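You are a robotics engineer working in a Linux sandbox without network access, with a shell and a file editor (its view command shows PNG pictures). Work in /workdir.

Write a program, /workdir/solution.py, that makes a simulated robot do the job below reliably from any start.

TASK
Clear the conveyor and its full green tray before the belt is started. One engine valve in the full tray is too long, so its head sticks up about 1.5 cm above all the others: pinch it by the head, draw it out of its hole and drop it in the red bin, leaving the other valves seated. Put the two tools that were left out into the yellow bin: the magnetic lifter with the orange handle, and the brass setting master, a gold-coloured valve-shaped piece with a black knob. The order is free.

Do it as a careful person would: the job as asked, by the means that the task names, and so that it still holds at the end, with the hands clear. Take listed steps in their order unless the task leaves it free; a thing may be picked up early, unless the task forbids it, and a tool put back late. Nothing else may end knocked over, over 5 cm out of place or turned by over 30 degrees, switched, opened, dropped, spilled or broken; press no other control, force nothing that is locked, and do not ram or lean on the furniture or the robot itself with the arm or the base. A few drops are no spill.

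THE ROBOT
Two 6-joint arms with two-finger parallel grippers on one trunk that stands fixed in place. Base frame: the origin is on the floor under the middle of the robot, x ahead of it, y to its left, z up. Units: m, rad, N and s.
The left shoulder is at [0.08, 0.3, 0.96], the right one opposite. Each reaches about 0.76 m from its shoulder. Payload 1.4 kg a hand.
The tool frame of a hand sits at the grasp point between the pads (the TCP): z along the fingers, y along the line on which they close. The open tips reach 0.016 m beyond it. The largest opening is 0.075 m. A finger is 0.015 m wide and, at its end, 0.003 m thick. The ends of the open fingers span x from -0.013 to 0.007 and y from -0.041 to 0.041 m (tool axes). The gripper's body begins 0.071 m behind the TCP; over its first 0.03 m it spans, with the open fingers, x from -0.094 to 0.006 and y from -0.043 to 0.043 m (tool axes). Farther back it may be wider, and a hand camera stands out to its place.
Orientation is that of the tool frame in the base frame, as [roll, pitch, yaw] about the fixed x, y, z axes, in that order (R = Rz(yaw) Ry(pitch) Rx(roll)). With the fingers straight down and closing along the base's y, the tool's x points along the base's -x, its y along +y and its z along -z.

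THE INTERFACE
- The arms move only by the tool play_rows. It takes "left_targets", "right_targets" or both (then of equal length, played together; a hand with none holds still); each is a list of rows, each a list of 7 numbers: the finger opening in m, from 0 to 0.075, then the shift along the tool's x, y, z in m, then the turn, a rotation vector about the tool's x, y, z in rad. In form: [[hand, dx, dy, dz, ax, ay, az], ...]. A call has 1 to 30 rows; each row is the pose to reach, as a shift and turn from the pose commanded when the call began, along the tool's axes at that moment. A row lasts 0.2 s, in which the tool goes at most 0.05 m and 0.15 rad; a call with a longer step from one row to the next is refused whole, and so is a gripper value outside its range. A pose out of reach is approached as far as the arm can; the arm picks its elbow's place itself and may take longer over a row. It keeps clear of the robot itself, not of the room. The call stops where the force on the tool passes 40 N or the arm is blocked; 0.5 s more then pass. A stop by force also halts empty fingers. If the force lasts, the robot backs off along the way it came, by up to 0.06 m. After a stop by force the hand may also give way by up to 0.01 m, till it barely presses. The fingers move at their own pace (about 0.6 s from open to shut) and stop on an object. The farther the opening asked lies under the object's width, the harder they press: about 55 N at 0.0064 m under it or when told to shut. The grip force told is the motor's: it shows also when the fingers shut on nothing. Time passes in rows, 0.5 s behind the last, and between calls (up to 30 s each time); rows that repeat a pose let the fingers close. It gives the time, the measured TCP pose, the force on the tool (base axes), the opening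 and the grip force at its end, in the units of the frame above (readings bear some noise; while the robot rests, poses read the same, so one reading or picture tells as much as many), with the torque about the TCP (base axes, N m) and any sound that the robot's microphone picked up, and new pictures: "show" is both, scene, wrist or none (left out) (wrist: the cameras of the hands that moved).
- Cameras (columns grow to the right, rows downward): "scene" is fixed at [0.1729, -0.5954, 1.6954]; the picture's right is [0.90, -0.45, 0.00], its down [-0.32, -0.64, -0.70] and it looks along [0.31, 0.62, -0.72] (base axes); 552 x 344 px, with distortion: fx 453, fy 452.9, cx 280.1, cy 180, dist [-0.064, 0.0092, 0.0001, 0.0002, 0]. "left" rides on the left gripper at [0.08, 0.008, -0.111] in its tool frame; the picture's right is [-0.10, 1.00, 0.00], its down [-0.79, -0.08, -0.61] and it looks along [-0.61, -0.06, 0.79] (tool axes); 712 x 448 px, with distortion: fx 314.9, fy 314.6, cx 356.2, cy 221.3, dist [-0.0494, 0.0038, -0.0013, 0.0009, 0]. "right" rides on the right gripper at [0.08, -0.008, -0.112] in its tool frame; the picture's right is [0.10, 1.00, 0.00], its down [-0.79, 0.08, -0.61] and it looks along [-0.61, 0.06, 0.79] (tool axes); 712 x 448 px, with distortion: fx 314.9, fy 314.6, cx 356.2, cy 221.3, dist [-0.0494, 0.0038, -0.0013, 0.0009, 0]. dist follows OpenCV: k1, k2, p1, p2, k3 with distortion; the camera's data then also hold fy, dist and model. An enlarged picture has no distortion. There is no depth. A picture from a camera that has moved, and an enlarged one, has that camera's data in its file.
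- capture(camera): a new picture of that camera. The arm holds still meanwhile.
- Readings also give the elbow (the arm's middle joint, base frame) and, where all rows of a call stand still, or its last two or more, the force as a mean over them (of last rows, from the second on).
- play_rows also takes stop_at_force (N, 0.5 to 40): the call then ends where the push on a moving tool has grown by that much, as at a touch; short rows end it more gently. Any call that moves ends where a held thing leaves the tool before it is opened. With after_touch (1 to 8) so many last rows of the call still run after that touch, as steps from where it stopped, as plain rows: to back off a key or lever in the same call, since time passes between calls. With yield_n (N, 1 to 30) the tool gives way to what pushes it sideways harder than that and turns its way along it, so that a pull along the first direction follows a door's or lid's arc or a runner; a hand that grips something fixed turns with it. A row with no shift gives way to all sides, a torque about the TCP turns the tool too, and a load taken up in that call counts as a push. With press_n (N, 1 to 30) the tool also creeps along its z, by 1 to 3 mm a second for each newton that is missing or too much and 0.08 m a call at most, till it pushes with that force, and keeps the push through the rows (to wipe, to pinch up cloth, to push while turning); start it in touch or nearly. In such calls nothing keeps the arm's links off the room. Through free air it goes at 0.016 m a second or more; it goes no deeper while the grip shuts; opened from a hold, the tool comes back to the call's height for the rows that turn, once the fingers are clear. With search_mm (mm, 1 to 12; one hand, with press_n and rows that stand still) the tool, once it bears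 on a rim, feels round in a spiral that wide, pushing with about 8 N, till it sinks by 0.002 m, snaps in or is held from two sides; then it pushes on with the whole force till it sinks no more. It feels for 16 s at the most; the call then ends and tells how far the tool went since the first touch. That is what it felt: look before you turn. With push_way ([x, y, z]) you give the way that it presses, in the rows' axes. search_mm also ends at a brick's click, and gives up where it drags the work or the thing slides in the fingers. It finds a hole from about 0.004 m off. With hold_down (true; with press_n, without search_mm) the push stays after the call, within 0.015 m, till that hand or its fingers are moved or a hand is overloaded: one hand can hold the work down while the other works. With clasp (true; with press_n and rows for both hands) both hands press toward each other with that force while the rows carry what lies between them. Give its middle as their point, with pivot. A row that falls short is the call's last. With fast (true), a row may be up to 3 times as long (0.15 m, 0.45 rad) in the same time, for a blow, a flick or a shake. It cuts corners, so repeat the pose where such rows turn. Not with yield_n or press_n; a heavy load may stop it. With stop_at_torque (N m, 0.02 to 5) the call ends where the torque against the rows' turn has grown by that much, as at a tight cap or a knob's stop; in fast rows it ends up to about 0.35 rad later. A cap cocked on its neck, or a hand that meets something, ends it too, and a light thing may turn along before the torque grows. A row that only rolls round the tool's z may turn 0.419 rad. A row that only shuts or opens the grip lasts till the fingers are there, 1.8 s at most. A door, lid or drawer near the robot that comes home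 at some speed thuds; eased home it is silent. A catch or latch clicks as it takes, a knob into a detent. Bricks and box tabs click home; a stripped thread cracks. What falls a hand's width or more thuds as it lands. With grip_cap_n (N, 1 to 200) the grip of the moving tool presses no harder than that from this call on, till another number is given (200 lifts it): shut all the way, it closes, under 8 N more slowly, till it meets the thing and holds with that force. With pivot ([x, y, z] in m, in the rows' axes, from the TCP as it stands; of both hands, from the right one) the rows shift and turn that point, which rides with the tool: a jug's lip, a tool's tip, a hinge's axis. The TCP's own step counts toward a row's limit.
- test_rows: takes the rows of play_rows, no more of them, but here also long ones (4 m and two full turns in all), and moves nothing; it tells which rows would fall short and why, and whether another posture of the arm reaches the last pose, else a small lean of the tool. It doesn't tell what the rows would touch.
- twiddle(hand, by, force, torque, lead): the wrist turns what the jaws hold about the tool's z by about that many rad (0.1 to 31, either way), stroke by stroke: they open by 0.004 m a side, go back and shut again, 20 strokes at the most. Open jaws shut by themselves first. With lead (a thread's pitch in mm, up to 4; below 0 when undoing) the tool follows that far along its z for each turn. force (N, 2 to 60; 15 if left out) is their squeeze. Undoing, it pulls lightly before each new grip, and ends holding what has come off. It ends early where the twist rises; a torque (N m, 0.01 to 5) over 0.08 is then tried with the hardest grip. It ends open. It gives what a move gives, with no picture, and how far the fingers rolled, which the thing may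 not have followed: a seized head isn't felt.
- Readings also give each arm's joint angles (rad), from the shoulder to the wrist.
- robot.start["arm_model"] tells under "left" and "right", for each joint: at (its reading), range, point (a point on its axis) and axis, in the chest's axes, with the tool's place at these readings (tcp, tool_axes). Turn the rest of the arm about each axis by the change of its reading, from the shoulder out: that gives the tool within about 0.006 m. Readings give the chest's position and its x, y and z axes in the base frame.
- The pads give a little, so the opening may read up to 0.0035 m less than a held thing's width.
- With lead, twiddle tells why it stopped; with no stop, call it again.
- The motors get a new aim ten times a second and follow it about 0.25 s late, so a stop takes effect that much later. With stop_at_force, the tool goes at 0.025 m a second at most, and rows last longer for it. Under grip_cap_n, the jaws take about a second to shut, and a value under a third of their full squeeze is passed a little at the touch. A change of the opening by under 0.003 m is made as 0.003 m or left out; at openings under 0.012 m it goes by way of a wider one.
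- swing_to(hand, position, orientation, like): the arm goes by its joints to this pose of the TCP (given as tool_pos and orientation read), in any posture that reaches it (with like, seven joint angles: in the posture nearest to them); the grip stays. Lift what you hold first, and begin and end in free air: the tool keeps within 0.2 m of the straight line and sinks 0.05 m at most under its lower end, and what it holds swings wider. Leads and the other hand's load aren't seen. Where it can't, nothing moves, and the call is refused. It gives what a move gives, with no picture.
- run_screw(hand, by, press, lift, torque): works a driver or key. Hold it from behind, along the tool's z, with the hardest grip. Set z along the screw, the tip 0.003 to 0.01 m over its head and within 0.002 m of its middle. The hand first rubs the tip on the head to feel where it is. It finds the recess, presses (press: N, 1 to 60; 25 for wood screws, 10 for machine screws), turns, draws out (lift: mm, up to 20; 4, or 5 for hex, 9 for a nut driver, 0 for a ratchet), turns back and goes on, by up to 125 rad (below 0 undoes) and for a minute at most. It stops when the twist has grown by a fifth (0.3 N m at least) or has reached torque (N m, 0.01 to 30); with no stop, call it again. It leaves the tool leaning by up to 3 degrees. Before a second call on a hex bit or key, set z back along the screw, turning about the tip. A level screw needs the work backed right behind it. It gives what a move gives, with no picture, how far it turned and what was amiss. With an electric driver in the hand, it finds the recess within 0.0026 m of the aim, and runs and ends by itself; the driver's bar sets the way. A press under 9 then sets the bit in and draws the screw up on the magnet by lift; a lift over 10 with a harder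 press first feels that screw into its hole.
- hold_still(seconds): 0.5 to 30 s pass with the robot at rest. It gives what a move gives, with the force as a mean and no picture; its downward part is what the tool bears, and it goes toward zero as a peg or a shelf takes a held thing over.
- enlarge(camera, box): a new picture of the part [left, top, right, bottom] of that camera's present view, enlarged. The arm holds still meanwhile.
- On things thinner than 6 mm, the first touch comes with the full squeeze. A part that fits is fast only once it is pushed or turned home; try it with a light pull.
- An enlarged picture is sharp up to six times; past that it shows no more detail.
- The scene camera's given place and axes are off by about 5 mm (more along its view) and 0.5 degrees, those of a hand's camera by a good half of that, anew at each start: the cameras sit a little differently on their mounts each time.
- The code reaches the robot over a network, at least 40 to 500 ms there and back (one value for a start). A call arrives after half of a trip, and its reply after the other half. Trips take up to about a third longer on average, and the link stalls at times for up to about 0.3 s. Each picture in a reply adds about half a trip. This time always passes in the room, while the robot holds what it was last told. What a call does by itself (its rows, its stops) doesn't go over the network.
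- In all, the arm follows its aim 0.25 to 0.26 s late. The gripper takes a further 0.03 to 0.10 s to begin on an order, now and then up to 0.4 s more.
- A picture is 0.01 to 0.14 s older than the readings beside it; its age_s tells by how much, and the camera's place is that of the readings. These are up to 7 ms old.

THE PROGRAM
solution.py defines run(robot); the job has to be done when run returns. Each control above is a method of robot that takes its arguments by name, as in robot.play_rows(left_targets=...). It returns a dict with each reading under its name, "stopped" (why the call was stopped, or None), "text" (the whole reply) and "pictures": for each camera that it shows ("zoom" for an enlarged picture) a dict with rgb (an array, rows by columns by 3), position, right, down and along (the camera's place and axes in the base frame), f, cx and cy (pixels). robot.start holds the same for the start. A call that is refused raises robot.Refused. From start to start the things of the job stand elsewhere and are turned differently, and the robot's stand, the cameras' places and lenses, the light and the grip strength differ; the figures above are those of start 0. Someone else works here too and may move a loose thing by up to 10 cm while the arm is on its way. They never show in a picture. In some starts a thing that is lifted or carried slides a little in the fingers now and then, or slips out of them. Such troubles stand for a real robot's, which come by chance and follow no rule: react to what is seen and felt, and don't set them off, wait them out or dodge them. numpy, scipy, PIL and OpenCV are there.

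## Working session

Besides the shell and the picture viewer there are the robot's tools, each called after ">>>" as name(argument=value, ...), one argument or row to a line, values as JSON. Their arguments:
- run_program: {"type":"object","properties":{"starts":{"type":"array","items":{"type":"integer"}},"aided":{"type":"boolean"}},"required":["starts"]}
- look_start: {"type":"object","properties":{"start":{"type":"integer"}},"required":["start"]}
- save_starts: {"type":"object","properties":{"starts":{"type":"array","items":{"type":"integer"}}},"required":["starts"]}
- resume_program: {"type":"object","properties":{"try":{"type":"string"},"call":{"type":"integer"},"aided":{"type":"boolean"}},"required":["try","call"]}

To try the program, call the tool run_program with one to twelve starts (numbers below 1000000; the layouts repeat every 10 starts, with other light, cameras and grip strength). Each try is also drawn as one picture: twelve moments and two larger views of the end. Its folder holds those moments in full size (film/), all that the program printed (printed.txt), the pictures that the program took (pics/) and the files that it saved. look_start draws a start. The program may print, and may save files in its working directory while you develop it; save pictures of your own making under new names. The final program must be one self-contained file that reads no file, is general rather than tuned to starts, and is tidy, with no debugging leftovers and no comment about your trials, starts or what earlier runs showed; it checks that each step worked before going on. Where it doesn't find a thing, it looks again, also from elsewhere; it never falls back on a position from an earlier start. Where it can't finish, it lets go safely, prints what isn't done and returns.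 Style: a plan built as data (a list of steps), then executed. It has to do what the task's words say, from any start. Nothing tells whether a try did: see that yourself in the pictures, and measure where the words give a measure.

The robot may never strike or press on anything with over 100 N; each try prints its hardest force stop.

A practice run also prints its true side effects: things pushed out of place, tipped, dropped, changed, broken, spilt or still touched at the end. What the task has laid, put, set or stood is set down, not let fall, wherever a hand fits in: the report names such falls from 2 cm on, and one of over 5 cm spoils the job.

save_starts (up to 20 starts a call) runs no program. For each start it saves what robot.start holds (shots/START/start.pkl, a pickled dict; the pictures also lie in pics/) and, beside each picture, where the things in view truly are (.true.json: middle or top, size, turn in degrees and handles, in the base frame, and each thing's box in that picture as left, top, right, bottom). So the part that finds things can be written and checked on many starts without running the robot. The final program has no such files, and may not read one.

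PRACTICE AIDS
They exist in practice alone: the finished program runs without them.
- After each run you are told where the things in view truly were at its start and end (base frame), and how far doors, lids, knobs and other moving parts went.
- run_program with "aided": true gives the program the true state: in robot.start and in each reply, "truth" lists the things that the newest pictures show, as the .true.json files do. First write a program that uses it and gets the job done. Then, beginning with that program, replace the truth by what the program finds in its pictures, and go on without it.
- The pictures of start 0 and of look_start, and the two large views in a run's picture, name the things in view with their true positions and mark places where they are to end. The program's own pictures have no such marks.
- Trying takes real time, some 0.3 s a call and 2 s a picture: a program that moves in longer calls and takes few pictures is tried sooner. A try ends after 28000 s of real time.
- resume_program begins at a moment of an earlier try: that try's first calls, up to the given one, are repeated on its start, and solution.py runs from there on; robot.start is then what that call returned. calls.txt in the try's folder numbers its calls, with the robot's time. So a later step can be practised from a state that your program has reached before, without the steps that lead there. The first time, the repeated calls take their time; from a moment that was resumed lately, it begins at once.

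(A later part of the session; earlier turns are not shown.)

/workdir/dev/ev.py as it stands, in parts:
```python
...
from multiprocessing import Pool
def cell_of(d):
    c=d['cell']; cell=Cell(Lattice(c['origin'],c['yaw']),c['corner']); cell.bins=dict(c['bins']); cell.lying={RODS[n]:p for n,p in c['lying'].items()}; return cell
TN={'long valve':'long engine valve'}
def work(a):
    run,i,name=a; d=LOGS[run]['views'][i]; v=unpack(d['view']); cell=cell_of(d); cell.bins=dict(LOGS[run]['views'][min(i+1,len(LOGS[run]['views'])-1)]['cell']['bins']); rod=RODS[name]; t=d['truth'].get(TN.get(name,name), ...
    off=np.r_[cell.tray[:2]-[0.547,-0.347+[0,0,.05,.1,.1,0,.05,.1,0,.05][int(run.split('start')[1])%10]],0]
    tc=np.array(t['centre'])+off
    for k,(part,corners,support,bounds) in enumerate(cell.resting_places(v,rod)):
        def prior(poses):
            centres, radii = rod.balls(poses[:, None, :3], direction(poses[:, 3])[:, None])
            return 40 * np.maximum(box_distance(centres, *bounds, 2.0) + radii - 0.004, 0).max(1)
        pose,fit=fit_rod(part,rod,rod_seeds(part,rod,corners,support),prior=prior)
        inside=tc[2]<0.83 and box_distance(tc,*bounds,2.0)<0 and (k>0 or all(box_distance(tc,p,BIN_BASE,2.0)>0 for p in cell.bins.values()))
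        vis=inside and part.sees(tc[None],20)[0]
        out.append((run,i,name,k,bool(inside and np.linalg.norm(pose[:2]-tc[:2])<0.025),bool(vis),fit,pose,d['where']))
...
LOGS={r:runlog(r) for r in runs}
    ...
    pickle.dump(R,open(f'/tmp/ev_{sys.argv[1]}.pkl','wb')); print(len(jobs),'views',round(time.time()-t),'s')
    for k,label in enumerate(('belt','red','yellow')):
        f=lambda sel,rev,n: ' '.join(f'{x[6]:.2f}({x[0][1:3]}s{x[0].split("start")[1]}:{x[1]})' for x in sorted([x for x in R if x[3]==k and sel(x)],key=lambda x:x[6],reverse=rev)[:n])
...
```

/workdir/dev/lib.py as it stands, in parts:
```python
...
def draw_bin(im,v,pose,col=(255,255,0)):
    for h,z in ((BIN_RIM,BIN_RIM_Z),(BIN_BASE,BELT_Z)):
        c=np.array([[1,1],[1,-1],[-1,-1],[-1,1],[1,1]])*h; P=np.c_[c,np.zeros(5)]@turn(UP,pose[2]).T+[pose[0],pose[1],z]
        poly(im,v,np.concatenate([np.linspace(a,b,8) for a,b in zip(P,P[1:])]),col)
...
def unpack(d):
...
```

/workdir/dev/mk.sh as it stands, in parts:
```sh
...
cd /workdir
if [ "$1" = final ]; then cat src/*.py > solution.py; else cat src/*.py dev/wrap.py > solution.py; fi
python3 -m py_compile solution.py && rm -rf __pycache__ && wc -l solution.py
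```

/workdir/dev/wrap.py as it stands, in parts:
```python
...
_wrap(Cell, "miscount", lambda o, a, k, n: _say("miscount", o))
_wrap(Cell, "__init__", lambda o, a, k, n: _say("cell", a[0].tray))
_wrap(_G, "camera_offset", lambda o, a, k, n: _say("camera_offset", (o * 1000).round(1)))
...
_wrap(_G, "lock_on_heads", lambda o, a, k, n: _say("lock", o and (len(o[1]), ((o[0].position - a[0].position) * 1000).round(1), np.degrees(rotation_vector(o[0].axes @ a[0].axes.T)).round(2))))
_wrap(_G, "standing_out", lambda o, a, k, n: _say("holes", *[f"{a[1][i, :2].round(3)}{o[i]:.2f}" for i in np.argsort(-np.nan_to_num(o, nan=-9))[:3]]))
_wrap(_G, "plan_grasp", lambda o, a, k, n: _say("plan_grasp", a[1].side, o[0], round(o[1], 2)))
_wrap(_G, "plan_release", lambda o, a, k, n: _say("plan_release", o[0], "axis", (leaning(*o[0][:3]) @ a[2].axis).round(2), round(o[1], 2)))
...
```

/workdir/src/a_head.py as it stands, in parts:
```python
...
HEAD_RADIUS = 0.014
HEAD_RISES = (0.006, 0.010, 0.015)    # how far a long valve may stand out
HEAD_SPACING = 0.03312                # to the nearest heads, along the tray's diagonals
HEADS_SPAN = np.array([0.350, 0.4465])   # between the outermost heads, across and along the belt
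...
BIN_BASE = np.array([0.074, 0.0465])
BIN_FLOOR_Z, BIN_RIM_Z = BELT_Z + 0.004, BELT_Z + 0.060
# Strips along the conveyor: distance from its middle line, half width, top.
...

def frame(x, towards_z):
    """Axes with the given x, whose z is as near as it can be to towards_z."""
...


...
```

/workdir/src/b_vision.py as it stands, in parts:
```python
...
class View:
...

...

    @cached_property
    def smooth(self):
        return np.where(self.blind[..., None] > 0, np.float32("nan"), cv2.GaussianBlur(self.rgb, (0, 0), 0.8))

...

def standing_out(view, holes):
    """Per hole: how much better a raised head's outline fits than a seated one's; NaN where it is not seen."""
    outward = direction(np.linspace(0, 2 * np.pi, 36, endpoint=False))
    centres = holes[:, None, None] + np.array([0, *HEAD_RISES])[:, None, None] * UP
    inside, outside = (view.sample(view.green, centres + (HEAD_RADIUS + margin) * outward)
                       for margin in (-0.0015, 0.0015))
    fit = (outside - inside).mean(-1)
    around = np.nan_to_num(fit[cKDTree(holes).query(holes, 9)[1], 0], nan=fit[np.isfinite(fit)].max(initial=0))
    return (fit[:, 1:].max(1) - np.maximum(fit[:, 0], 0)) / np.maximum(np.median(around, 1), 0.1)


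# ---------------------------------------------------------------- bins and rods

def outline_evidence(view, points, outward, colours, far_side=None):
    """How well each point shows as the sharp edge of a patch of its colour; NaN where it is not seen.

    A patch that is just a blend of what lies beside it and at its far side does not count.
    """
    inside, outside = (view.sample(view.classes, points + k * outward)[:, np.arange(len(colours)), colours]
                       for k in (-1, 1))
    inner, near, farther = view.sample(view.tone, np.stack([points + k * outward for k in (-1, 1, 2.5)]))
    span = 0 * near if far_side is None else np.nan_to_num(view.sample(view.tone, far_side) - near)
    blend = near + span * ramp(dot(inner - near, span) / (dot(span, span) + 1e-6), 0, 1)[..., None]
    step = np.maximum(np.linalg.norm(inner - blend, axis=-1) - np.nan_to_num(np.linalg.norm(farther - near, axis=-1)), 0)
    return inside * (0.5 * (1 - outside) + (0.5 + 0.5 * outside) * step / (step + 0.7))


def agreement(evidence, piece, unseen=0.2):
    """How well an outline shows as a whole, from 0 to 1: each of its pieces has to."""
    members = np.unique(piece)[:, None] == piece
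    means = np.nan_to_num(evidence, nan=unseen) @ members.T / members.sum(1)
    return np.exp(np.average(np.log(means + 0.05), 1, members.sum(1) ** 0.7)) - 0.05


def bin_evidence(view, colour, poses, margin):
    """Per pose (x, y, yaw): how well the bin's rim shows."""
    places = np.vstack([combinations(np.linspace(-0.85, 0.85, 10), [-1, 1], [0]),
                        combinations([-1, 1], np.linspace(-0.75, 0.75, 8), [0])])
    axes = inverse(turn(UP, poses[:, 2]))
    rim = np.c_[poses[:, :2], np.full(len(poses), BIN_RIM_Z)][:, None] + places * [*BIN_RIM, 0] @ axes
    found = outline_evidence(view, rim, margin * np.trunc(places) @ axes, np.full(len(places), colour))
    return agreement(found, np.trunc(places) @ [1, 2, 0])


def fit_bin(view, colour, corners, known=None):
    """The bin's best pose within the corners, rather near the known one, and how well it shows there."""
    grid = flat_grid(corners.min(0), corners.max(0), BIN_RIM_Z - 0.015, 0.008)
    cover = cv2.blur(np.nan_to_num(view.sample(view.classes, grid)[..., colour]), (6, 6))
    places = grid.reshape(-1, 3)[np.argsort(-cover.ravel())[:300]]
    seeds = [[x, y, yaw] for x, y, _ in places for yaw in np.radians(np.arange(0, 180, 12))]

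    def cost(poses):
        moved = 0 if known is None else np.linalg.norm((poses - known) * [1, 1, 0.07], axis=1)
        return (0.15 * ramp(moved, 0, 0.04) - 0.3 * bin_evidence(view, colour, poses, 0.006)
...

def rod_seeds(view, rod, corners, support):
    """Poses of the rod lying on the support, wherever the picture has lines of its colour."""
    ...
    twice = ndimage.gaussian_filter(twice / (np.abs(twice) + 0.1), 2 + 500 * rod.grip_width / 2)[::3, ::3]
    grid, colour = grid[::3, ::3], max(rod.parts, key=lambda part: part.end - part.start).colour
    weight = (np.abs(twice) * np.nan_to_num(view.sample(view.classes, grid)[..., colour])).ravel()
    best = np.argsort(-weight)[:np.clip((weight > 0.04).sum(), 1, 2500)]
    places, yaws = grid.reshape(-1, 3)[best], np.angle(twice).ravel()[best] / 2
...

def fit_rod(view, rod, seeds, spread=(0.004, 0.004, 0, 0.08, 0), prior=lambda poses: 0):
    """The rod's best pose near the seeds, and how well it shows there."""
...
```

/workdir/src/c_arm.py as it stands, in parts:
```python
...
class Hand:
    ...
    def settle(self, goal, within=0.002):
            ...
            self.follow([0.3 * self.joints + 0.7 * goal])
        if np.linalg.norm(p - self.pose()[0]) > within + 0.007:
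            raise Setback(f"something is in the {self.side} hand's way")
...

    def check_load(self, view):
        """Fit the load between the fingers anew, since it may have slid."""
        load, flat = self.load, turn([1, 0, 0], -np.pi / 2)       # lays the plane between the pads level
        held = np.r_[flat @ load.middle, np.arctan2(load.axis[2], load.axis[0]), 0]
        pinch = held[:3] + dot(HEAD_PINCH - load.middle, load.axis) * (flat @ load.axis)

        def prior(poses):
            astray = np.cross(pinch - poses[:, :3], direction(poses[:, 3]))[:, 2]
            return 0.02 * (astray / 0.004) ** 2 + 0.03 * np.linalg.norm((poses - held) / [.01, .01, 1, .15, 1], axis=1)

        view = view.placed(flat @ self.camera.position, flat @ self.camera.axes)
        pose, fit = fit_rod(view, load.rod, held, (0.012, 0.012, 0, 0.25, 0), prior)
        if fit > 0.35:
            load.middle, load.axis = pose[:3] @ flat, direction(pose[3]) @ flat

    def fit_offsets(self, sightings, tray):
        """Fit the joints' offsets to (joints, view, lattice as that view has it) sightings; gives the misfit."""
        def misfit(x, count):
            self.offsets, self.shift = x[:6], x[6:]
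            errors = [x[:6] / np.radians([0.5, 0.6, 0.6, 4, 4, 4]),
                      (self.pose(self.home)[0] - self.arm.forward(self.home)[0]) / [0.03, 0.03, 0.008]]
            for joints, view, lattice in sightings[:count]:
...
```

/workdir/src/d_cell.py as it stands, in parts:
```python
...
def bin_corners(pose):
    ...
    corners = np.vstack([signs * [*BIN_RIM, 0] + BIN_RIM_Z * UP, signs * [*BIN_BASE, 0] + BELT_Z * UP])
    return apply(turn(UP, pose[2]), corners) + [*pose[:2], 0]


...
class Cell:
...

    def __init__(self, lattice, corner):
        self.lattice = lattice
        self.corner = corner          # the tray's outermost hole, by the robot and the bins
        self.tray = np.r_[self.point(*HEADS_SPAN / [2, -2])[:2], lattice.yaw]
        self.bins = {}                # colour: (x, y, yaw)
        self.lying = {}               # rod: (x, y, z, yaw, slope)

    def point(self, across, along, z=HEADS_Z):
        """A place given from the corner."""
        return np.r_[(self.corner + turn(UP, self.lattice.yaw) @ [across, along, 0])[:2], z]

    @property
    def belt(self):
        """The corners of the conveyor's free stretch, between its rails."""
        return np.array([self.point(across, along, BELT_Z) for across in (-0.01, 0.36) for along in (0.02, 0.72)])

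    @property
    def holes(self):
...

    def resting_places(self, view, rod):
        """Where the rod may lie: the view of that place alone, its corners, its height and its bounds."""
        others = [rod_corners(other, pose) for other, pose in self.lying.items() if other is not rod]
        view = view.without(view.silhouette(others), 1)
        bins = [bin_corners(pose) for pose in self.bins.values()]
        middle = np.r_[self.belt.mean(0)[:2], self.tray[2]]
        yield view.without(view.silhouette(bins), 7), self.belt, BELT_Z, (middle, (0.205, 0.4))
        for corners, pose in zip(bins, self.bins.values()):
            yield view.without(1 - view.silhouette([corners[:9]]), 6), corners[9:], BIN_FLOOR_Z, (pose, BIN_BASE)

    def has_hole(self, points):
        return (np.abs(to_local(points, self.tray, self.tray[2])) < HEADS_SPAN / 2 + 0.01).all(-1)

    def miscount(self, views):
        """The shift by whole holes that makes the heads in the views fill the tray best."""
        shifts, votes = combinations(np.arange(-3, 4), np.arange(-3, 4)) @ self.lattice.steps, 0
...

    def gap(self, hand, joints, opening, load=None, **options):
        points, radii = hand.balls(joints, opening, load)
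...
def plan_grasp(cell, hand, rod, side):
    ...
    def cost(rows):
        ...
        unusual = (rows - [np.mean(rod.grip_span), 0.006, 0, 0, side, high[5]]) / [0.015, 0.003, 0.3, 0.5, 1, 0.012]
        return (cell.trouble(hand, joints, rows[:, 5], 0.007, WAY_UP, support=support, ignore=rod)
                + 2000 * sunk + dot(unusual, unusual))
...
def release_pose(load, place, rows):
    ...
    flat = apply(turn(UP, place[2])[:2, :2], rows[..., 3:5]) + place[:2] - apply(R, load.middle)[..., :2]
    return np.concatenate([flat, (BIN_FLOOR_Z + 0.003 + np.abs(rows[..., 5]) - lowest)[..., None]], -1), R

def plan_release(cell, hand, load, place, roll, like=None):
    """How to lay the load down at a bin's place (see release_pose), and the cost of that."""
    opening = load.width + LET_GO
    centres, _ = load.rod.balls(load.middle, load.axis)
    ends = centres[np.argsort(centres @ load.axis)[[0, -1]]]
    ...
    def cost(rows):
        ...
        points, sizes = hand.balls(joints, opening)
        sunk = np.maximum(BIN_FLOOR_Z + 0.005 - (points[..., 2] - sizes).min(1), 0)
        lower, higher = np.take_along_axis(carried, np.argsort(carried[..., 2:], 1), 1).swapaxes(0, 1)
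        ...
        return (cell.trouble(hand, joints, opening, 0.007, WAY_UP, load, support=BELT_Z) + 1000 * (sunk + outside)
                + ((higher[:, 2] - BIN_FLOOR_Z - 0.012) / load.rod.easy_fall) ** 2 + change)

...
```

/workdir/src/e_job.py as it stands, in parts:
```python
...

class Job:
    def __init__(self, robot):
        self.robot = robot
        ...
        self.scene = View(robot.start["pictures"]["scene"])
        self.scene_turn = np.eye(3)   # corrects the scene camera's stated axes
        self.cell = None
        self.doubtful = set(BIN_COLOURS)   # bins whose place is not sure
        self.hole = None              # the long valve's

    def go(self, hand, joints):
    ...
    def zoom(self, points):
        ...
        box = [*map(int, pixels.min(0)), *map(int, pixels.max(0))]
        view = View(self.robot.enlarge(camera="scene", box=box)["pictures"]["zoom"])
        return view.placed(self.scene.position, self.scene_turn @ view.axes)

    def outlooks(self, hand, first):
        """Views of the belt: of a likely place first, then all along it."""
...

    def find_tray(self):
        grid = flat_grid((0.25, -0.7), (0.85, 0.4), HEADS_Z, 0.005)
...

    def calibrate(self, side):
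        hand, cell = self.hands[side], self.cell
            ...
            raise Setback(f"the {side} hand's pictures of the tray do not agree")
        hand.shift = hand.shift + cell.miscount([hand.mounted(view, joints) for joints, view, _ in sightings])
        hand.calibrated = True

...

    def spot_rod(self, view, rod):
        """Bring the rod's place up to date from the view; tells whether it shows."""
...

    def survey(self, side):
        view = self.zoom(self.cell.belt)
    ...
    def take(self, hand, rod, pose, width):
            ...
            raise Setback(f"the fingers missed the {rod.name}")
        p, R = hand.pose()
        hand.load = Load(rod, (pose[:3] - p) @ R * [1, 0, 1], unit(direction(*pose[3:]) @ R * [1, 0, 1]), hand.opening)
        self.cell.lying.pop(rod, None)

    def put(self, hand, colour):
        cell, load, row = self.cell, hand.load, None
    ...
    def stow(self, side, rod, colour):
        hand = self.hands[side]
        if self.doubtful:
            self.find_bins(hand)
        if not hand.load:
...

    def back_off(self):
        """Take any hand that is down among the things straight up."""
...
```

```bash
cd /workdir; python3 - <<'EOF'
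def edit(path, *pairs):
    s=open(path).read()
    for a,b in pairs:
        if isinstance(a,tuple):
            i=s.index(a[0]); j=s.index(a[1],i) if a[1] else len(s); s=s[:i]+b+s[j:]
        else:
            assert s.count(a)==1,(path,a,s.count(a)); s=s.replace(a,b)
    open(path,'w').write(s)
open('dev/ed.py','w').write('''def edit(path, *pairs):
    s=open(path).read()
    for a,b in pairs:
        if isinstance(a,tuple):
            i=s.index(a[0]); j=s.index(a[1],i) if a[1] else len(s); s=s[:i]+b+s[j:]
        else:
            assert s.count(a)==1,(path,a,s.count(a)); s=s.replace(a,b)
    open(path,'w').write(s)
''')

edit('src/a_head.py',
 ("HEAD_RISES = (0.006, 0.010, 0.015)    # how far a long valve may stand out\n", "LEAST_RISE, MOST_RISE = 0.006, 0.016  # how far a long valve may stand out\n"),
 ("BELT_Z + 0.004, BELT_Z + 0.060", "BELT_Z + 0.004, BELT_Z + 0.059"),
 ('''    @cached_property
    def outline(self):''','''    @property
    def shank(self):
        return max(self.parts, key=lambda part: part.end - part.start)

    @cached_property
    def outline(self):'''))

edit('src/b_vision.py',
 (("def standing_out", "# ---------------------------------------------------------------- bins and rods"),
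'''def standing_out(view, holes):
    """Per hole: 1 if its head is seen to stand out, -1 if it is seen seated, else 0."""
    sight = unit(holes - view.position)
    away = unit(sight * [1, 1, 0])
    verdicts = np.zeros(len(holes))
    for guess in np.linspace(MOST_RISE, 0, 6):
        middles, found = head_middles(view, holes + guess * UP)
        rise = guess - dot(middles - holes, away) * sight[:, 2] / dot(sight, away)
        found &= (np.abs(np.cross(away, middles - holes)[:, 2]) < 0.002) & (rise < MOST_RISE + 0.002)
        verdicts[found] = np.sign(rise[found] - 0.6 * LEAST_RISE)
    return verdicts * (view.sees(holes, 30) & ~view.sees(holes, 62))


'''),
 (("def outline_evidence", "def rod_seeds"),
'''def outline_evidence(view, points, outward, colours, far_side=None):
    """How well each point shows as the sharp edge of a patch of its colour; NaN where it is not seen.

    With points beyond the patch's far side, a mere blend of what lies on its two sides does not count.
    """
    inside, outside = (view.sample(view.classes, points + k * outward)[:, np.arange(len(colours)), colours]
                       for k in (-1, 1))
    inner, outer, farther = view.sample(view.tone, np.stack([points + k * outward for k in (-1, 1, 2.5)]))
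    texture = np.nan_to_num(np.linalg.norm(farther - outer, axis=-1))
    if far_side is not None:
        span = np.nan_to_num(view.sample(view.tone, far_side) - outer)
        outer = outer + span * ramp(dot(inner - outer, span), 0, dot(span, span) + 1e-6)[..., None]
    step = np.maximum(np.linalg.norm(inner - outer, axis=-1) - texture, 0)
    return inside * (0.5 * (1 - outside) + (0.5 + 0.5 * outside) * step / (step + 0.7))


def agreement(evidence, piece):
    """How well an outline shows as a whole, from 0 to 1: each piece has to. Four pieces make a part."""
    pieces = np.unique(piece).astype(int)
    members = pieces[:, None] == piece
    weights = members.sum(1) ** 0.7
    weights /= np.sqrt(np.bincount(pieces // 4, weights))[pieces // 4]
    means = np.nan_to_num(evidence, nan=0.2) @ members.T / members.sum(1)
    return np.exp(np.average(np.log(means + 0.05), 1, weights)) - 0.05


def bin_evidence(view, colour, poses, margin):
    """Per pose (x, y, yaw, how much higher it stands to this camera): how well the bin's rim shows."""
    places = np.vstack([combinations([-1, 1], np.linspace(-0.75, 0.75, 8), [0]),
                        combinations([-1, 1], np.linspace(-0.85, 0.85, 10), [0])[:, [1, 0, 2]]])
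    axes = inverse(turn(UP, poses[:, 2]))
    rim = (poses[:, [0, 1, 3]] + BIN_RIM_Z * UP)[:, None] + places * [*BIN_RIM, 0] @ axes
    found = outline_evidence(view, rim, margin * np.trunc(places) @ axes, np.full(len(places), colour))
    return agreement(found, np.repeat(range(4), [8, 8, 10, 10]))


def fit_bin(view, colour, corners, known=None):
    """The bin's best pose within the corners, rather near the known one, and how well it shows there."""
    grid = flat_grid(corners.min(0), corners.max(0), BIN_RIM_Z - 0.015, 0.008)
    cover = cv2.blur(np.nan_to_num(view.sample(view.classes, grid)[..., colour]), (6, 6))
    places = grid.reshape(-1, 3)[np.argsort(-cover.ravel())[:300]]
    seeds = [[x, y, yaw, 0] for x, y, _ in places for yaw in np.radians(np.arange(0, 180, 12))]

    def cost(poses):
        moved = 0 if known is None else np.linalg.norm((poses - known) * [1, 1, 0.07, 0], axis=1)
        return (0.15 * ramp(moved, 0.01, 0.05) + 0.05 * (poses[:, 3] / 0.01) ** 2
                - 0.3 * bin_evidence(view, colour, poses, 0.006) - 0.7 * bin_evidence(view, colour, poses, 0.002))

    pose, _ = min((search(cost, rows, [0.012, 0.012, 0.12, 0.008], rounds=12, batch=200)
                   for rows in (seeds, known) if rows is not None), key=lambda option: option[1])
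    return pose, bin_evidence(view, colour, pose[None], 0.002)[0]


def rod_evidence(view, rod, poses):
    """Per pose (x, y, z, yaw, slope): how well the rod's parts show, each by its sides and ends."""
    part, place, offset, way, face, taper = rod.outline
    axis = direction(poses[:, 3], poses[:, 4])[:, None]
    centres = poses[:, None, :3] + place[:, None] * axis
    sight = unit(centres - view.position)
    across = unit(np.cross(axis, sight))
    onward = way[:, None] * np.cross(sight, across)
    reach = np.maximum(face * np.abs(dot(axis, sight)), taper * np.abs(dot(axis, onward)))
    points = centres + offset[:, None] * across + reach[..., None] * onward
    margin = np.maximum(0.0012, 1.6 * np.linalg.norm(poses[:, :3] - view.position, axis=1) / view.focal[0])
    outward = margin[:, None, None] * (1.3 * onward + (np.sign(offset) * (way == 0))[:, None] * across)
    far_side = None
    if rod.shank.colour == STEEL:     # with no colour of its own, the edge of a shadow would pass for it
        far_side = np.where(way[:, None], points + outward, 2 * centres - points - outward)
    found = outline_evidence(view, points, outward, [rod.parts[int(k)].colour for k in part], far_side)
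    return agreement(found, 4 * part + np.where(way, 2 + (way > 0), offset > 0)) * ramp(margin, 0.0034, 0.0026)


'''),
 ("    grid, colour = grid[::3, ::3], max(rod.parts, key=lambda part: part.end - part.start).colour\n","    grid = grid[::3, ::3]\n"),
 ("view.sample(view.classes, grid)[..., colour])).ravel()\n    best","view.sample(view.classes, grid)[..., rod.shank.colour])).ravel()\n    best"),
 (("def fit_rod",None),'''def fit_rod(view, rod, seeds, spread=(0.004, 0.004, 0, 0.08, 0), doubt=lambda poses: 0):
    """The rod's best pose near the seeds, and how well it shows there, less the doubt about that pose."""
    pose, cost = search(lambda poses: doubt(poses) - rod_evidence(view, rod, poses), seeds, spread, rounds=10)
    return pose, -cost
'''))

edit('src/c_arm.py',
 ("        if np.linalg.norm(p - self.pose()[0]) > within + 0.007:","        if np.linalg.norm(p - self.pose()[0]) > within + 0.011:"),
 (("    def check_load","    def fit_offsets"),'''    def check_load(self, view):
        """Fit the load between the fingers anew, since it may have slid."""
        load, flat = self.load, turn([1, 0, 0], -np.pi / 2)       # lays the plane between the pads level
        held = rod_pose(flat @ load.middle, flat @ load.axis)
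        pinch = flat @ (load.middle + dot(HEAD_PINCH - load.middle, load.axis) * load.axis) * [1, 1, 0]

        def doubt(poses):
            astray = np.cross(pinch - poses[:, :3], direction(poses[:, 3], poses[:, 4])) / 0.004
            change = np.linalg.norm((poses - held)[:, [0, 1, 3]] / [0.01, 0.01, 0.15], axis=1)
            return 0.02 * dot(astray, astray) + 0.02 * (poses[:, 4] / 0.1) ** 2 + 0.025 * change

        view = view.placed(flat @ self.camera.position, flat @ self.camera.axes)
        pose, fit = fit_rod(view, load.rod, held, (0.012, 0.012, 0.003, 0.25, 0.05), doubt)
        if fit > 0.38:
            load.middle, load.axis = pose[:3] @ flat, direction(*pose[3:]) @ flat

    def release(self, opening):
        self.load = None
        self.grip(opening)

'''))
edit('src/a_head.py',("def frame(x, towards_z):",'''def rod_pose(middle, axis):
    return np.r_[middle, np.arctan2(axis[1], axis[0]), np.arcsin(np.clip(axis[2], -1, 1))]


def frame(x, towards_z):'''))

edit('src/d_cell.py',
 ("+ [*pose[:2], 0]\n","+ pose[[0, 1, 3]]\n"),
 (("    def __init__(self, lattice, corner):","    def point("),'''    def __init__(self, lattice, corner):
        self.lattice = lattice
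        self.corner = corner          # the tray's outermost hole, by the robot and the bins
        self.bins = {}                # colour: (x, y, yaw, how much higher it stood to the last camera)
        self.lying = {}               # rod: (x, y, z, yaw, slope)

    @property
    def tray(self):
        return np.r_[self.point(*HEADS_SPAN / [2, -2])[:2], self.lattice.yaw]

'''),
 (("    def resting_places","    def has_hole"),'''    def resting_places(self, view, rod):
        """Where the rod may lie: the view of that place alone, its corners and its height."""
        others = [rod_corners(other, pose) for other, pose in self.lying.items() if other is not rod]
        view = view.without(view.silhouette(others), 1)
        bins = [bin_corners(pose) for pose in self.bins.values()]
        yield view.without(view.silhouette(bins), 6), self.belt, BELT_Z
        for corners, pose in zip(bins, self.bins.values()):
            yield view.without(1 - view.silhouette([corners[:9]]), 6), corners[9:], BIN_FLOOR_Z + pose[3]

    def overlap(self, rod, poses, support):
        """How deep the rod would be in the conveyor's parts or a bin's walls, per pose."""
        centres, radii = rod.balls(poses[:, None, :3], direction(poses[:, 3], poses[:, 4])[:, None])
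        return (radii - self.clearance(centres, support, ignore=self.lying)).max(1)

'''),
 (("    def miscount","    def gap("),'''    def miscount(self, views, likely=0.0):
        """The shift by whole holes, rather near the likely one, that makes the views' heads fill the tray best."""
        shifts, votes = combinations(np.arange(-3, 4), np.arange(-3, 4)) @ self.lattice.steps, 0
        for view in views:
            holes = self.lattice.in_view(view, 20)
            filled = head_middles(view, holes)[1] - 1.0 * (view.sample(view.green, holes) > 0.25) - 0.1
            votes = votes + self.has_hole(holes + shifts[:, None]) @ filled
        return shifts[(votes - dot(shifts - likely, shifts - likely) / 0.02 ** 2).argmax()]

    def clearance(self, points, support=0.0, ignore=()):
        """Distance to the nearest thing that rises above the support."""
        yaw = self.lattice.yaw
        blocks = [(np.r_[self.point(HEADS_SPAN[0] / 2 + place, 0)[:2], yaw], (half, 2.0), top)
                  for place, half, top in STRIPS]
        trays = self.point(HEADS_SPAN[0] / 2, TRAY_HALF[1] - HEADS_SPAN[1] / 2 - 1)
        blocks.append((np.r_[trays[:2], yaw], (TRAY_HALF[0], 1.0), HEADS_Z + 0.002))
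        blocks += [(pose[[0, 1, 3]], (rod.length / 2, 0.009), pose[2] + 0.010)
                   for rod, pose in self.lying.items() if rod not in ignore]
        distances = [box_distance(points, *block) for block in blocks if block[2] > support + 0.003]
        distances += [box_distance(points, pose, BIN_RIM, BIN_RIM_Z + pose[3], hollow=True)
                      for pose in self.bins.values()]
        return np.min(distances + ([] if support else [points[..., 2] - BELT_Z]), 0)

'''),
 ("support=support, ignore=rod)","support=support, ignore=[rod])"),
 ("    return np.concatenate([flat, (BIN_FLOOR_Z + 0.003 + np.abs(rows[..., 5]) - lowest)[..., None]], -1), R",
  "    height = BIN_FLOOR_Z + place[3] + 0.4 * load.rod.easy_fall + np.abs(rows[..., 5]) - lowest\n    return np.concatenate([flat, height[..., None]], -1), R"),
 ("    opening = load.width + LET_GO\n","    opening, floor = load.width + LET_GO, BIN_FLOOR_Z + place[3]\n"),
 ("np.maximum(BIN_FLOOR_Z + 0.005 -","np.maximum(floor + 0.005 -"),
 ("(higher[:, 2] - BIN_FLOOR_Z - 0.012)","(higher[:, 2] - floor - 0.012)"))

edit('src/e_job.py',
 ("        self.scene_turn = np.eye(3)   # corrects the scene camera's stated axes\n",""),
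 ("        self.hole = None              # the long valve's\n","        self.hole = None              # the one that the long valve was drawn from\n"),
 (("        view = View(self.robot.enlarge","    def outlooks"),'''        try:
            return View(self.robot.enlarge(camera="scene", box=box)["pictures"]["zoom"])
        except self.robot.Refused:
            return View(self.robot.capture(camera="scene")["pictures"]["scene"])

'''),
 (("    def find_tray","    def calibrate"),'''    def tray_views(self):
        """Views of what is green, from the scene camera and then from the hands."""
        grid = flat_grid((0.25, -0.7), (0.85, 0.4), HEADS_Z, 0.005)
        green = np.nan_to_num(self.scene.sample(self.scene.green, grid)) > 0.25
        labels = ndimage.label(ndimage.binary_opening(ndimage.binary_closing(green, iterations=4), iterations=4))[0]
        if labels.any():
            tray = grid[labels == np.bincount(labels[labels > 0]).argmax()]
            for stretch in (0.4, 0.25, 0.6):
                yield self.zoom(tray[tray[:, 1] > tray[:, 1].max() - stretch])
        for hand in self.hands.values():
            yield hand.look()

    def find_tray(self):
        for view in self.tray_views():
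            found = discover_lattice(view)
            locked = found and lock_on_heads(*found)
            if locked:
                lattice = found[1]
                places = np.sort(to_local(locked[1], lattice.origin, lattice.yaw), 0)
                corner = lattice.origin + turn(UP, lattice.yaw) @ [places[1, 0], places[-2, 1], 0]
                self.cell = Cell(lattice, lattice.nearest(corner))
                self.cell.corner -= self.cell.miscount([locked[0]])
                return
        raise Setback("no tray of valves is in sight")

'''),
 ("        hand.shift = hand.shift + cell.miscount([hand.mounted(view, joints) for joints, view, _ in sightings])\n",
'''        views = [hand.mounted(view, joints) for joints, view, _ in sightings]
        if any(other.calibrated for other in self.hands.values()):
            hand.shift = hand.shift + cell.miscount(views, -hand.home_error())
        else:
            cell.corner -= cell.miscount(views, -hand.home_error())
'''),
 (("    def spot_rod","    def survey"),'''    def spot_rod(self, view, rod, likely=None):
        """Bring the rod's place up to date from the view; tells whether it shows."""
        best = 0.40, None
        for part, corners, support in self.cell.resting_places(view, rod):
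            def doubt(poses):
                elsewhere = 1 if likely is None else np.linalg.norm(poses[:, :2] - likely[:2], axis=1) > 0.06
                return 0.08 * elsewhere + 0.2 * ramp(self.cell.overlap(rod, poses, support), 0.003, 0.009)

            pose, fit = fit_rod(part, rod, rod_seeds(part, rod, corners, support), doubt=doubt)
            best = max(best, (fit, pose), key=lambda option: option[0])
        if best[1] is not None:
            self.cell.lying[rod] = best[1]
        return best[1] is not None

    def find_rod(self, hand, rod):
        likely = self.cell.lying.pop(rod, hand.pose()[0])
        for view in self.outlooks(hand, np.r_[likely[:2], BELT_Z]):
            self.spot_bins(view)
            if self.spot_rod(view, rod, likely):
                return
        raise Setback(f"the {rod.name} is not in sight")

'''),
 (("    def put(","    def back_off"),'''    def lay_down(self, hand, place, row):
        """Let the load go at the place, and take the hand up."""
        load = hand.load
        self.cell.lying[load.rod] = np.r_[rod_pose(*hand.carried())[:4], load.rod.rest_slope]
        self.cell.lying[load.rod][2] = BIN_FLOOR_Z + place[3] + load.rod.rest_height
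        hand.release(load.width + LET_GO)
        hand.follow([hand.arm.raised(hand.joints, 0.085)], step=0.015)

    def put(self, hand, colour):
        cell, load, row = self.cell, hand.load, None

        def aim():
            return hand.solve(*release_pose(load, cell.bins[colour], row))

        def steady(joints, within):
            """Whether a new look leaves the aim where it was."""
            view = hand.look()
            self.spot_bins(view)
            if colour in self.doubtful:
                raise Setback(f"the {colour} bin is no longer where it was seen")
            if hand.pose()[0][2] > hand.pose(joints)[0][2] + 0.05:
                hand.check_load(view)
            return np.linalg.norm(hand.pose(aim())[0] - hand.pose(joints)[0]) < within

        for _ in range(4):
            row, _ = plan_release(cell, hand, load, cell.bins[colour], hand.joints[5], row)
            joints = aim()
            self.go(hand, hand.arm.raised(joints, 0.08))
            hand.settle(hand.arm.raised(joints, 0.08), 0.005)
            if steady(joints, 0.008):
                joints = aim()
                hand.settle(joints, 0.003)
                if steady(joints, 0.02):
                    return self.lay_down(hand, cell.bins[colour], row)
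                self.back_off()
        raise Setback(f"the hand finds no steady place over the {colour} bin")

    def set_down(self, hand):
        """Lay whatever the hand still holds on a free part of the belt."""
        if hand.load:
            spots = np.array([self.cell.point(0.15, along, BIN_FLOOR_Z) for along in np.arange(0.1, 0.6, 0.03)])
            room = self.cell.clearance(spots, BELT_Z) - 0.1 * np.abs(spots[:, 1] - hand.arm.points[0, 1])
            place = np.r_[spots[room.argmax(), :2], self.cell.lattice.yaw + np.pi / 2, BELT_Z - BIN_FLOOR_Z]
            row, _ = plan_release(self.cell, hand, hand.load, place, hand.joints[5])
            joints = hand.solve(*release_pose(hand.load, place, row))
            self.go(hand, hand.arm.raised(joints, 0.08))
            hand.settle(joints, 0.003)
            self.lay_down(hand, place, row)

    def stow(self, side, rod, colour):
        hand = self.hands[side]
        if hand.load and hand.load.rod is not rod:
            self.set_down(hand)
        if self.doubtful:
            self.find_bins(hand)
        if not hand.load:
            self.find_rod(hand, rod)
            if self.cell.holder(rod) == colour:
                return
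            self.pick(hand, rod, colour)
        self.put(hand, colour)
        self.find_rod(hand, rod)
        if self.cell.holder(rod) != colour:
            raise Setback(f"the {rod.name} did not end in the {colour} bin")

    def find_long_valve(self, hand, holes):
        """The one of the holes whose head is seen to stand out from two places, if any."""
        votes = np.zeros(len(holes))
        for across, along, roll in TRAY_OUTLOOKS:
            view = self.look_at(hand, self.cell.point(across, along), 0.24, roll)
            locked = lock_on_heads(view, self.cell.lattice)
            if locked:
                votes += standing_out(locked[0], holes)
            if votes.max() >= 2:
                break
        return holes[votes.argmax()] if votes.max() >= 1 else None

    def draw(self, hand, hole):
        head = hole + LEAST_RISE * UP
        p, R = plan_draw(self.cell, hand, head)
        hand.grip(HEAD_OPENING)
        self.go(hand, hand.solve(p + 0.05 * UP, R))
        for height in (0.05, 0.02, 0.0):
            hand.settle(hand.solve(p + height * UP, R), 0.0015 + height / 10)
            view = hand.look()
            locked = lock_on_heads(view, self.cell.lattice)
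            if locked:
                p = view.position + view.axes @ locked[0].axes.T @ (head - locked[0].position) - R @ HEAD_PINCH
        if np.linalg.norm(hand.pose()[0] - p) > 0.002:
            hand.settle(hand.solve(p, R), 0.0015)
        middle = p + R @ HEAD_PINCH - (VALVE.length / 2 - 0.001) * UP
        self.take(hand, VALVE, rod_pose(middle, UP), 2 * HEAD_RADIUS)
        self.hole = hole
        try:
            for low, high in ((0, 0.03), (0.03, 0.06), (0.06, DRAW)):
                hand.follow([hand.solve(p + height * UP, R) for height in np.arange(high, low + 0.001, -0.005)[::-1]])
        except Setback:
            hand.release(HEAD_OPENING)    # the valve slides back into its hole
            raise
        hand.follow([hand.arm.raised(hand.joints, 0.03)], step=0.01)

    def reject(self, side, colour):
        hand = self.hands[side]
        if not hand.load:
            hole = self.find_long_valve(hand, self.cell.holes if self.hole is None else self.hole[None])
            if hole is not None:
                self.draw(hand, hole)
            elif self.hole is None:
                raise Setback("no valve is seen to stand out")
        self.stow(side, VALVE, colour)

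'''),
 ("        hand = self.hands[side]\n        self.go(hand, hand.home)","        hand = self.hands[side]\n        self.set_down(hand)\n        self.go(hand, hand.home)"),
 ("class Job:\n",'''# Places on the tray to look at, from its corner, and the wrist's roll for each.
TRAY_OUTLOOKS = [(0.12, -0.22, 0.0), (0.12, -0.10, -0.9), (0.25, -0.10, 0.0), (0.12, -0.35, 0.9), (0.25, -0.35, 0.0),
                 (0.00, -0.22, 0.0)]


class Job:
'''))
edit('src/e_job.py',("def lay_down(self, hand, place, row):","def lay_down(self, hand, place):"),("self.lay_down(hand, cell.bins[colour], row)","self.lay_down(hand, cell.bins[colour])"),("self.lay_down(hand, place, row)","self.lay_down(hand, place)"),
 ('''        self.cell.lying[load.rod] = np.r_[rod_pose(*hand.carried())[:4], load.rod.rest_slope]
        self.cell.lying[load.rod][2] = BIN_FLOOR_Z + place[3] + load.rod.rest_height
''','''        p, R = hand.pose()
        pose = rod_pose(p + R @ load.middle, R @ load.axis)
        pose[[2, 4]] = BIN_FLOOR_Z + place[3] + load.rod.rest_height, load.rod.rest_slope
        self.cell.lying[load.rod] = pose
'''))
edit('src/c_arm.py',("                      (self.pose(self.home)[0] - self.arm.forward(self.home)[0]) / [0.03, 0.03, 0.008]]","                      self.home_error() / [0.03, 0.03, 0.008]]"),
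 ("    def fit_offsets",'''    def home_error(self):
        return self.pose(self.home)[0] - self.arm.forward(self.home)[0]

    def fit_offsets'''))
edit('dev/lib.py',("+[pose[0],pose[1],z]","+[pose[0],pose[1],z+(pose[3] if len(pose)>3 else 0)]"))
edit('dev/wrap.py',(('_wrap(_G, "standing_out"','_wrap(_G, "plan_grasp"'),'_wrap(_G, "standing_out", lambda o, a, k, n: _say("holes", (o < 0).sum(), "seated of", len(o), "raised", *a[1][o > 0, :2].round(3)))\n'),
  ('_wrap(Cell, "__init__", lambda o, a, k, n: _say("cell", a[0].tray))','_wrap(Job, "find_tray", lambda o, a, k, n: _say("cell", a[0].cell.tray))'))
edit('dev/ev.py',("def cell_of(d):",'''def b4(B): return {k:np.r_[p,0][:4] for k,p in B.items()}
def cell_of(d):'''),("cell.bins=dict(c['bins'])","cell.bins=b4(c['bins'])"),
 (("def work(a):","runs=["),'''def work(a):
    run,i,name=a; d=LOGS[run]['views'][i]; v=unpack(d['view']); cell=cell_of(d); rod=RODS[name]; t=d['truth'].get(TN.get(name,name),{'centre':[0,0,2]}); out=[]
    job=Job.__new__(Job); job.cell=cell; job.doubtful=set(); job.spot_bins(v)
    off=np.r_[cell.tray[:2]-[0.547,-0.347+[0,0,.05,.1,.1,0,.05,.1,0,.05][int(run.split('start')[1])%10]],0]
    tc=np.array(t['centre'])+off; B=list(cell.bins.values()); where=next((k+1 for k,p in enumerate(B) if box_distance(tc,p,BIN_BASE,2.0)<0),0) if tc[2]<0.83 else 3 if 0.92<tc[2]<0.96 else -1
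    for k,(part,corners,support) in enumerate(cell.resting_places(v,rod)):
        pose,fit=fit_rod(part,rod,rod_seeds(part,rod,corners,support),doubt=lambda poses:0.2*ramp(cell.overlap(rod,poses,support),0.003,0.009))
        vis=k==where and part.sees(tc[None],20)[0]
        out.append((run,i,name,k,bool(k==where and np.linalg.norm(pose[:2]-tc[:2])<0.025),bool(vis),fit,pose,d['where']))
    return out
'''),("('belt','red','yellow')","('belt','red','yellow','tray')"))
EOF
cd dev; for n in valve master lifter; do python3 ev.py $n 2>&1 | tail -5 | grep -v "TRUE 0  | missed  | false $"; done; cat > t21.py <<'EOF'
from lib import *
from ev import cell_of, LOGS
for r,L in LOGS.items():
    out=[]
    for i,d in enumerate(L['views']):
        if d.get('side') and d['cell'] and not d['load'] and ('find_long' in d['where'] or 'draw' in d['where']):
            cell=cell_of(d); lk=lock_on_heads(unpack(d['view']),cell.lattice)
            if not lk: out.append(f'{i}:nolock'); continue
            H=cell.holes; i0=np.linalg.norm(H[:,:2]-cell.tray[:2]-[0.035,0.059],axis=1).argmin(); C=standing_out(lk[0],H)
            gone=d['truth']['long engine valve']['centre'][1]>-0.1
            out.append(f"{i}{'g' if gone else ''}:{C[i0]:.0f}/{(C<0).sum()}"+(f"/FALSE{(np.delete(C,i0)>0).sum()}" if (np.delete(C,i0)>0).any() else ''))
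    print(r,*out)
EOF
python3 t21.py
```

```text
14 views 33 s
belt TRUE 1 0.38(11s4:42) | missed  | false 0.51(11s3:6) 0.51(10s0:6) 0.44(11s4:6) 0.38(10s0:39)
red TRUE 5 0.52(11s3:37) 0.54(11s3:44) 0.55(10s0:39) 0.58(11s6:40) 0.67(11s2:37) | missed  | false 0.45(10s3:6) 0.41(11s2:6) 0.39(11s3:6) 0.39(11s4:6)
yellow TRUE 0  | missed  | false 0.48(10s3:6) 0.47(11s3:6) 0.46(10s0:6) 0.45(11s4:6)
29 views 47 s
belt TRUE 19 0.35(11s2:7) 0.36(10s0:7) 0.43(11s6:7) 0.56(10s3:6) 0.60(10s3:11) 0.60(10s0:18) 0.61(11s2:16) | missed  | false 0.34(10s3:7) 0.33(11s3:7) 0.31(11s4:7) 0.25(10s0:16)
red TRUE 0  | missed  | false 0.20(10s3:6) 0.20(10s3:11) 0.20(10s3:20) 0.20(10s3:24)
yellow TRUE 5 0.47(11s6:25) 0.50(11s3:25) 0.50(11s4:25) 0.52(11s2:25) 0.52(10s0:27) | missed  | false 0.42(11s4:6) 0.41(11s6:6) 0.40(10s0:6) 0.38(10s3:6)
29 views 47 s
belt TRUE 7 0.58(10s3:7) 0.61(11s3:7) 0.61(10s3:11) 0.62(11s6:7) 0.64(11s4:7) 0.64(11s2:7) 0.64(10s0:7) | missed  | false 0.31(11s2:16) 0.30(10s0:18) 0.29(11s3:6) 0.27(10s3:20)
red TRUE 0  | missed  | false 0.23(11s6:7) 0.21(11s3:7) 0.20(10s3:11) 0.20(11s2:16)
yellow TRUE 11 0.60(11s4:25) 0.61(11s6:16) 0.63(11s4:16) 0.63(10s3:20) 0.63(11s2:25) 0.64(11s6:25) 0.68(11s3:16) | missed  | false 0.26(11s6:6) 0.20(11s3:6) 0.20(11s6:7) 0.20(10s0:18)
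010_start0 31:1/76 32:1/18 33:1/10 34:0/6
010_start3
011_start2 29:1/81 30:1/20 31:1/13 32:0/7
011_start3 29:1/79 30:1/20 31:1/12 32:0/7 38g:0/77 39g:0/30 40g:0/39 41:nolock 42:nolock 43g:0/61 45g:0/63 46g:0/29 47g:0/39 48:nolock 49:nolock 50g:0/63
011_start4 29:1/73 30:1/12 31:0/7 32:0/2 43g:0/75 44g:0/30 45g:0/40/FALSE1 46g:0/30 47g:0/37 48g:0/58 50g:0/68 51g:0/32 52g:0/40 53g:0/31 54g:0/38 55g:0/58
011_start6 29:1/72 30:0/34 31:0/34 32:1/40 33:1/18 34:1/11 35:0/7 41g:0/73 42g:0/34 43g:0/33 44g:0/38 45g:0/39 46g:0/67
```

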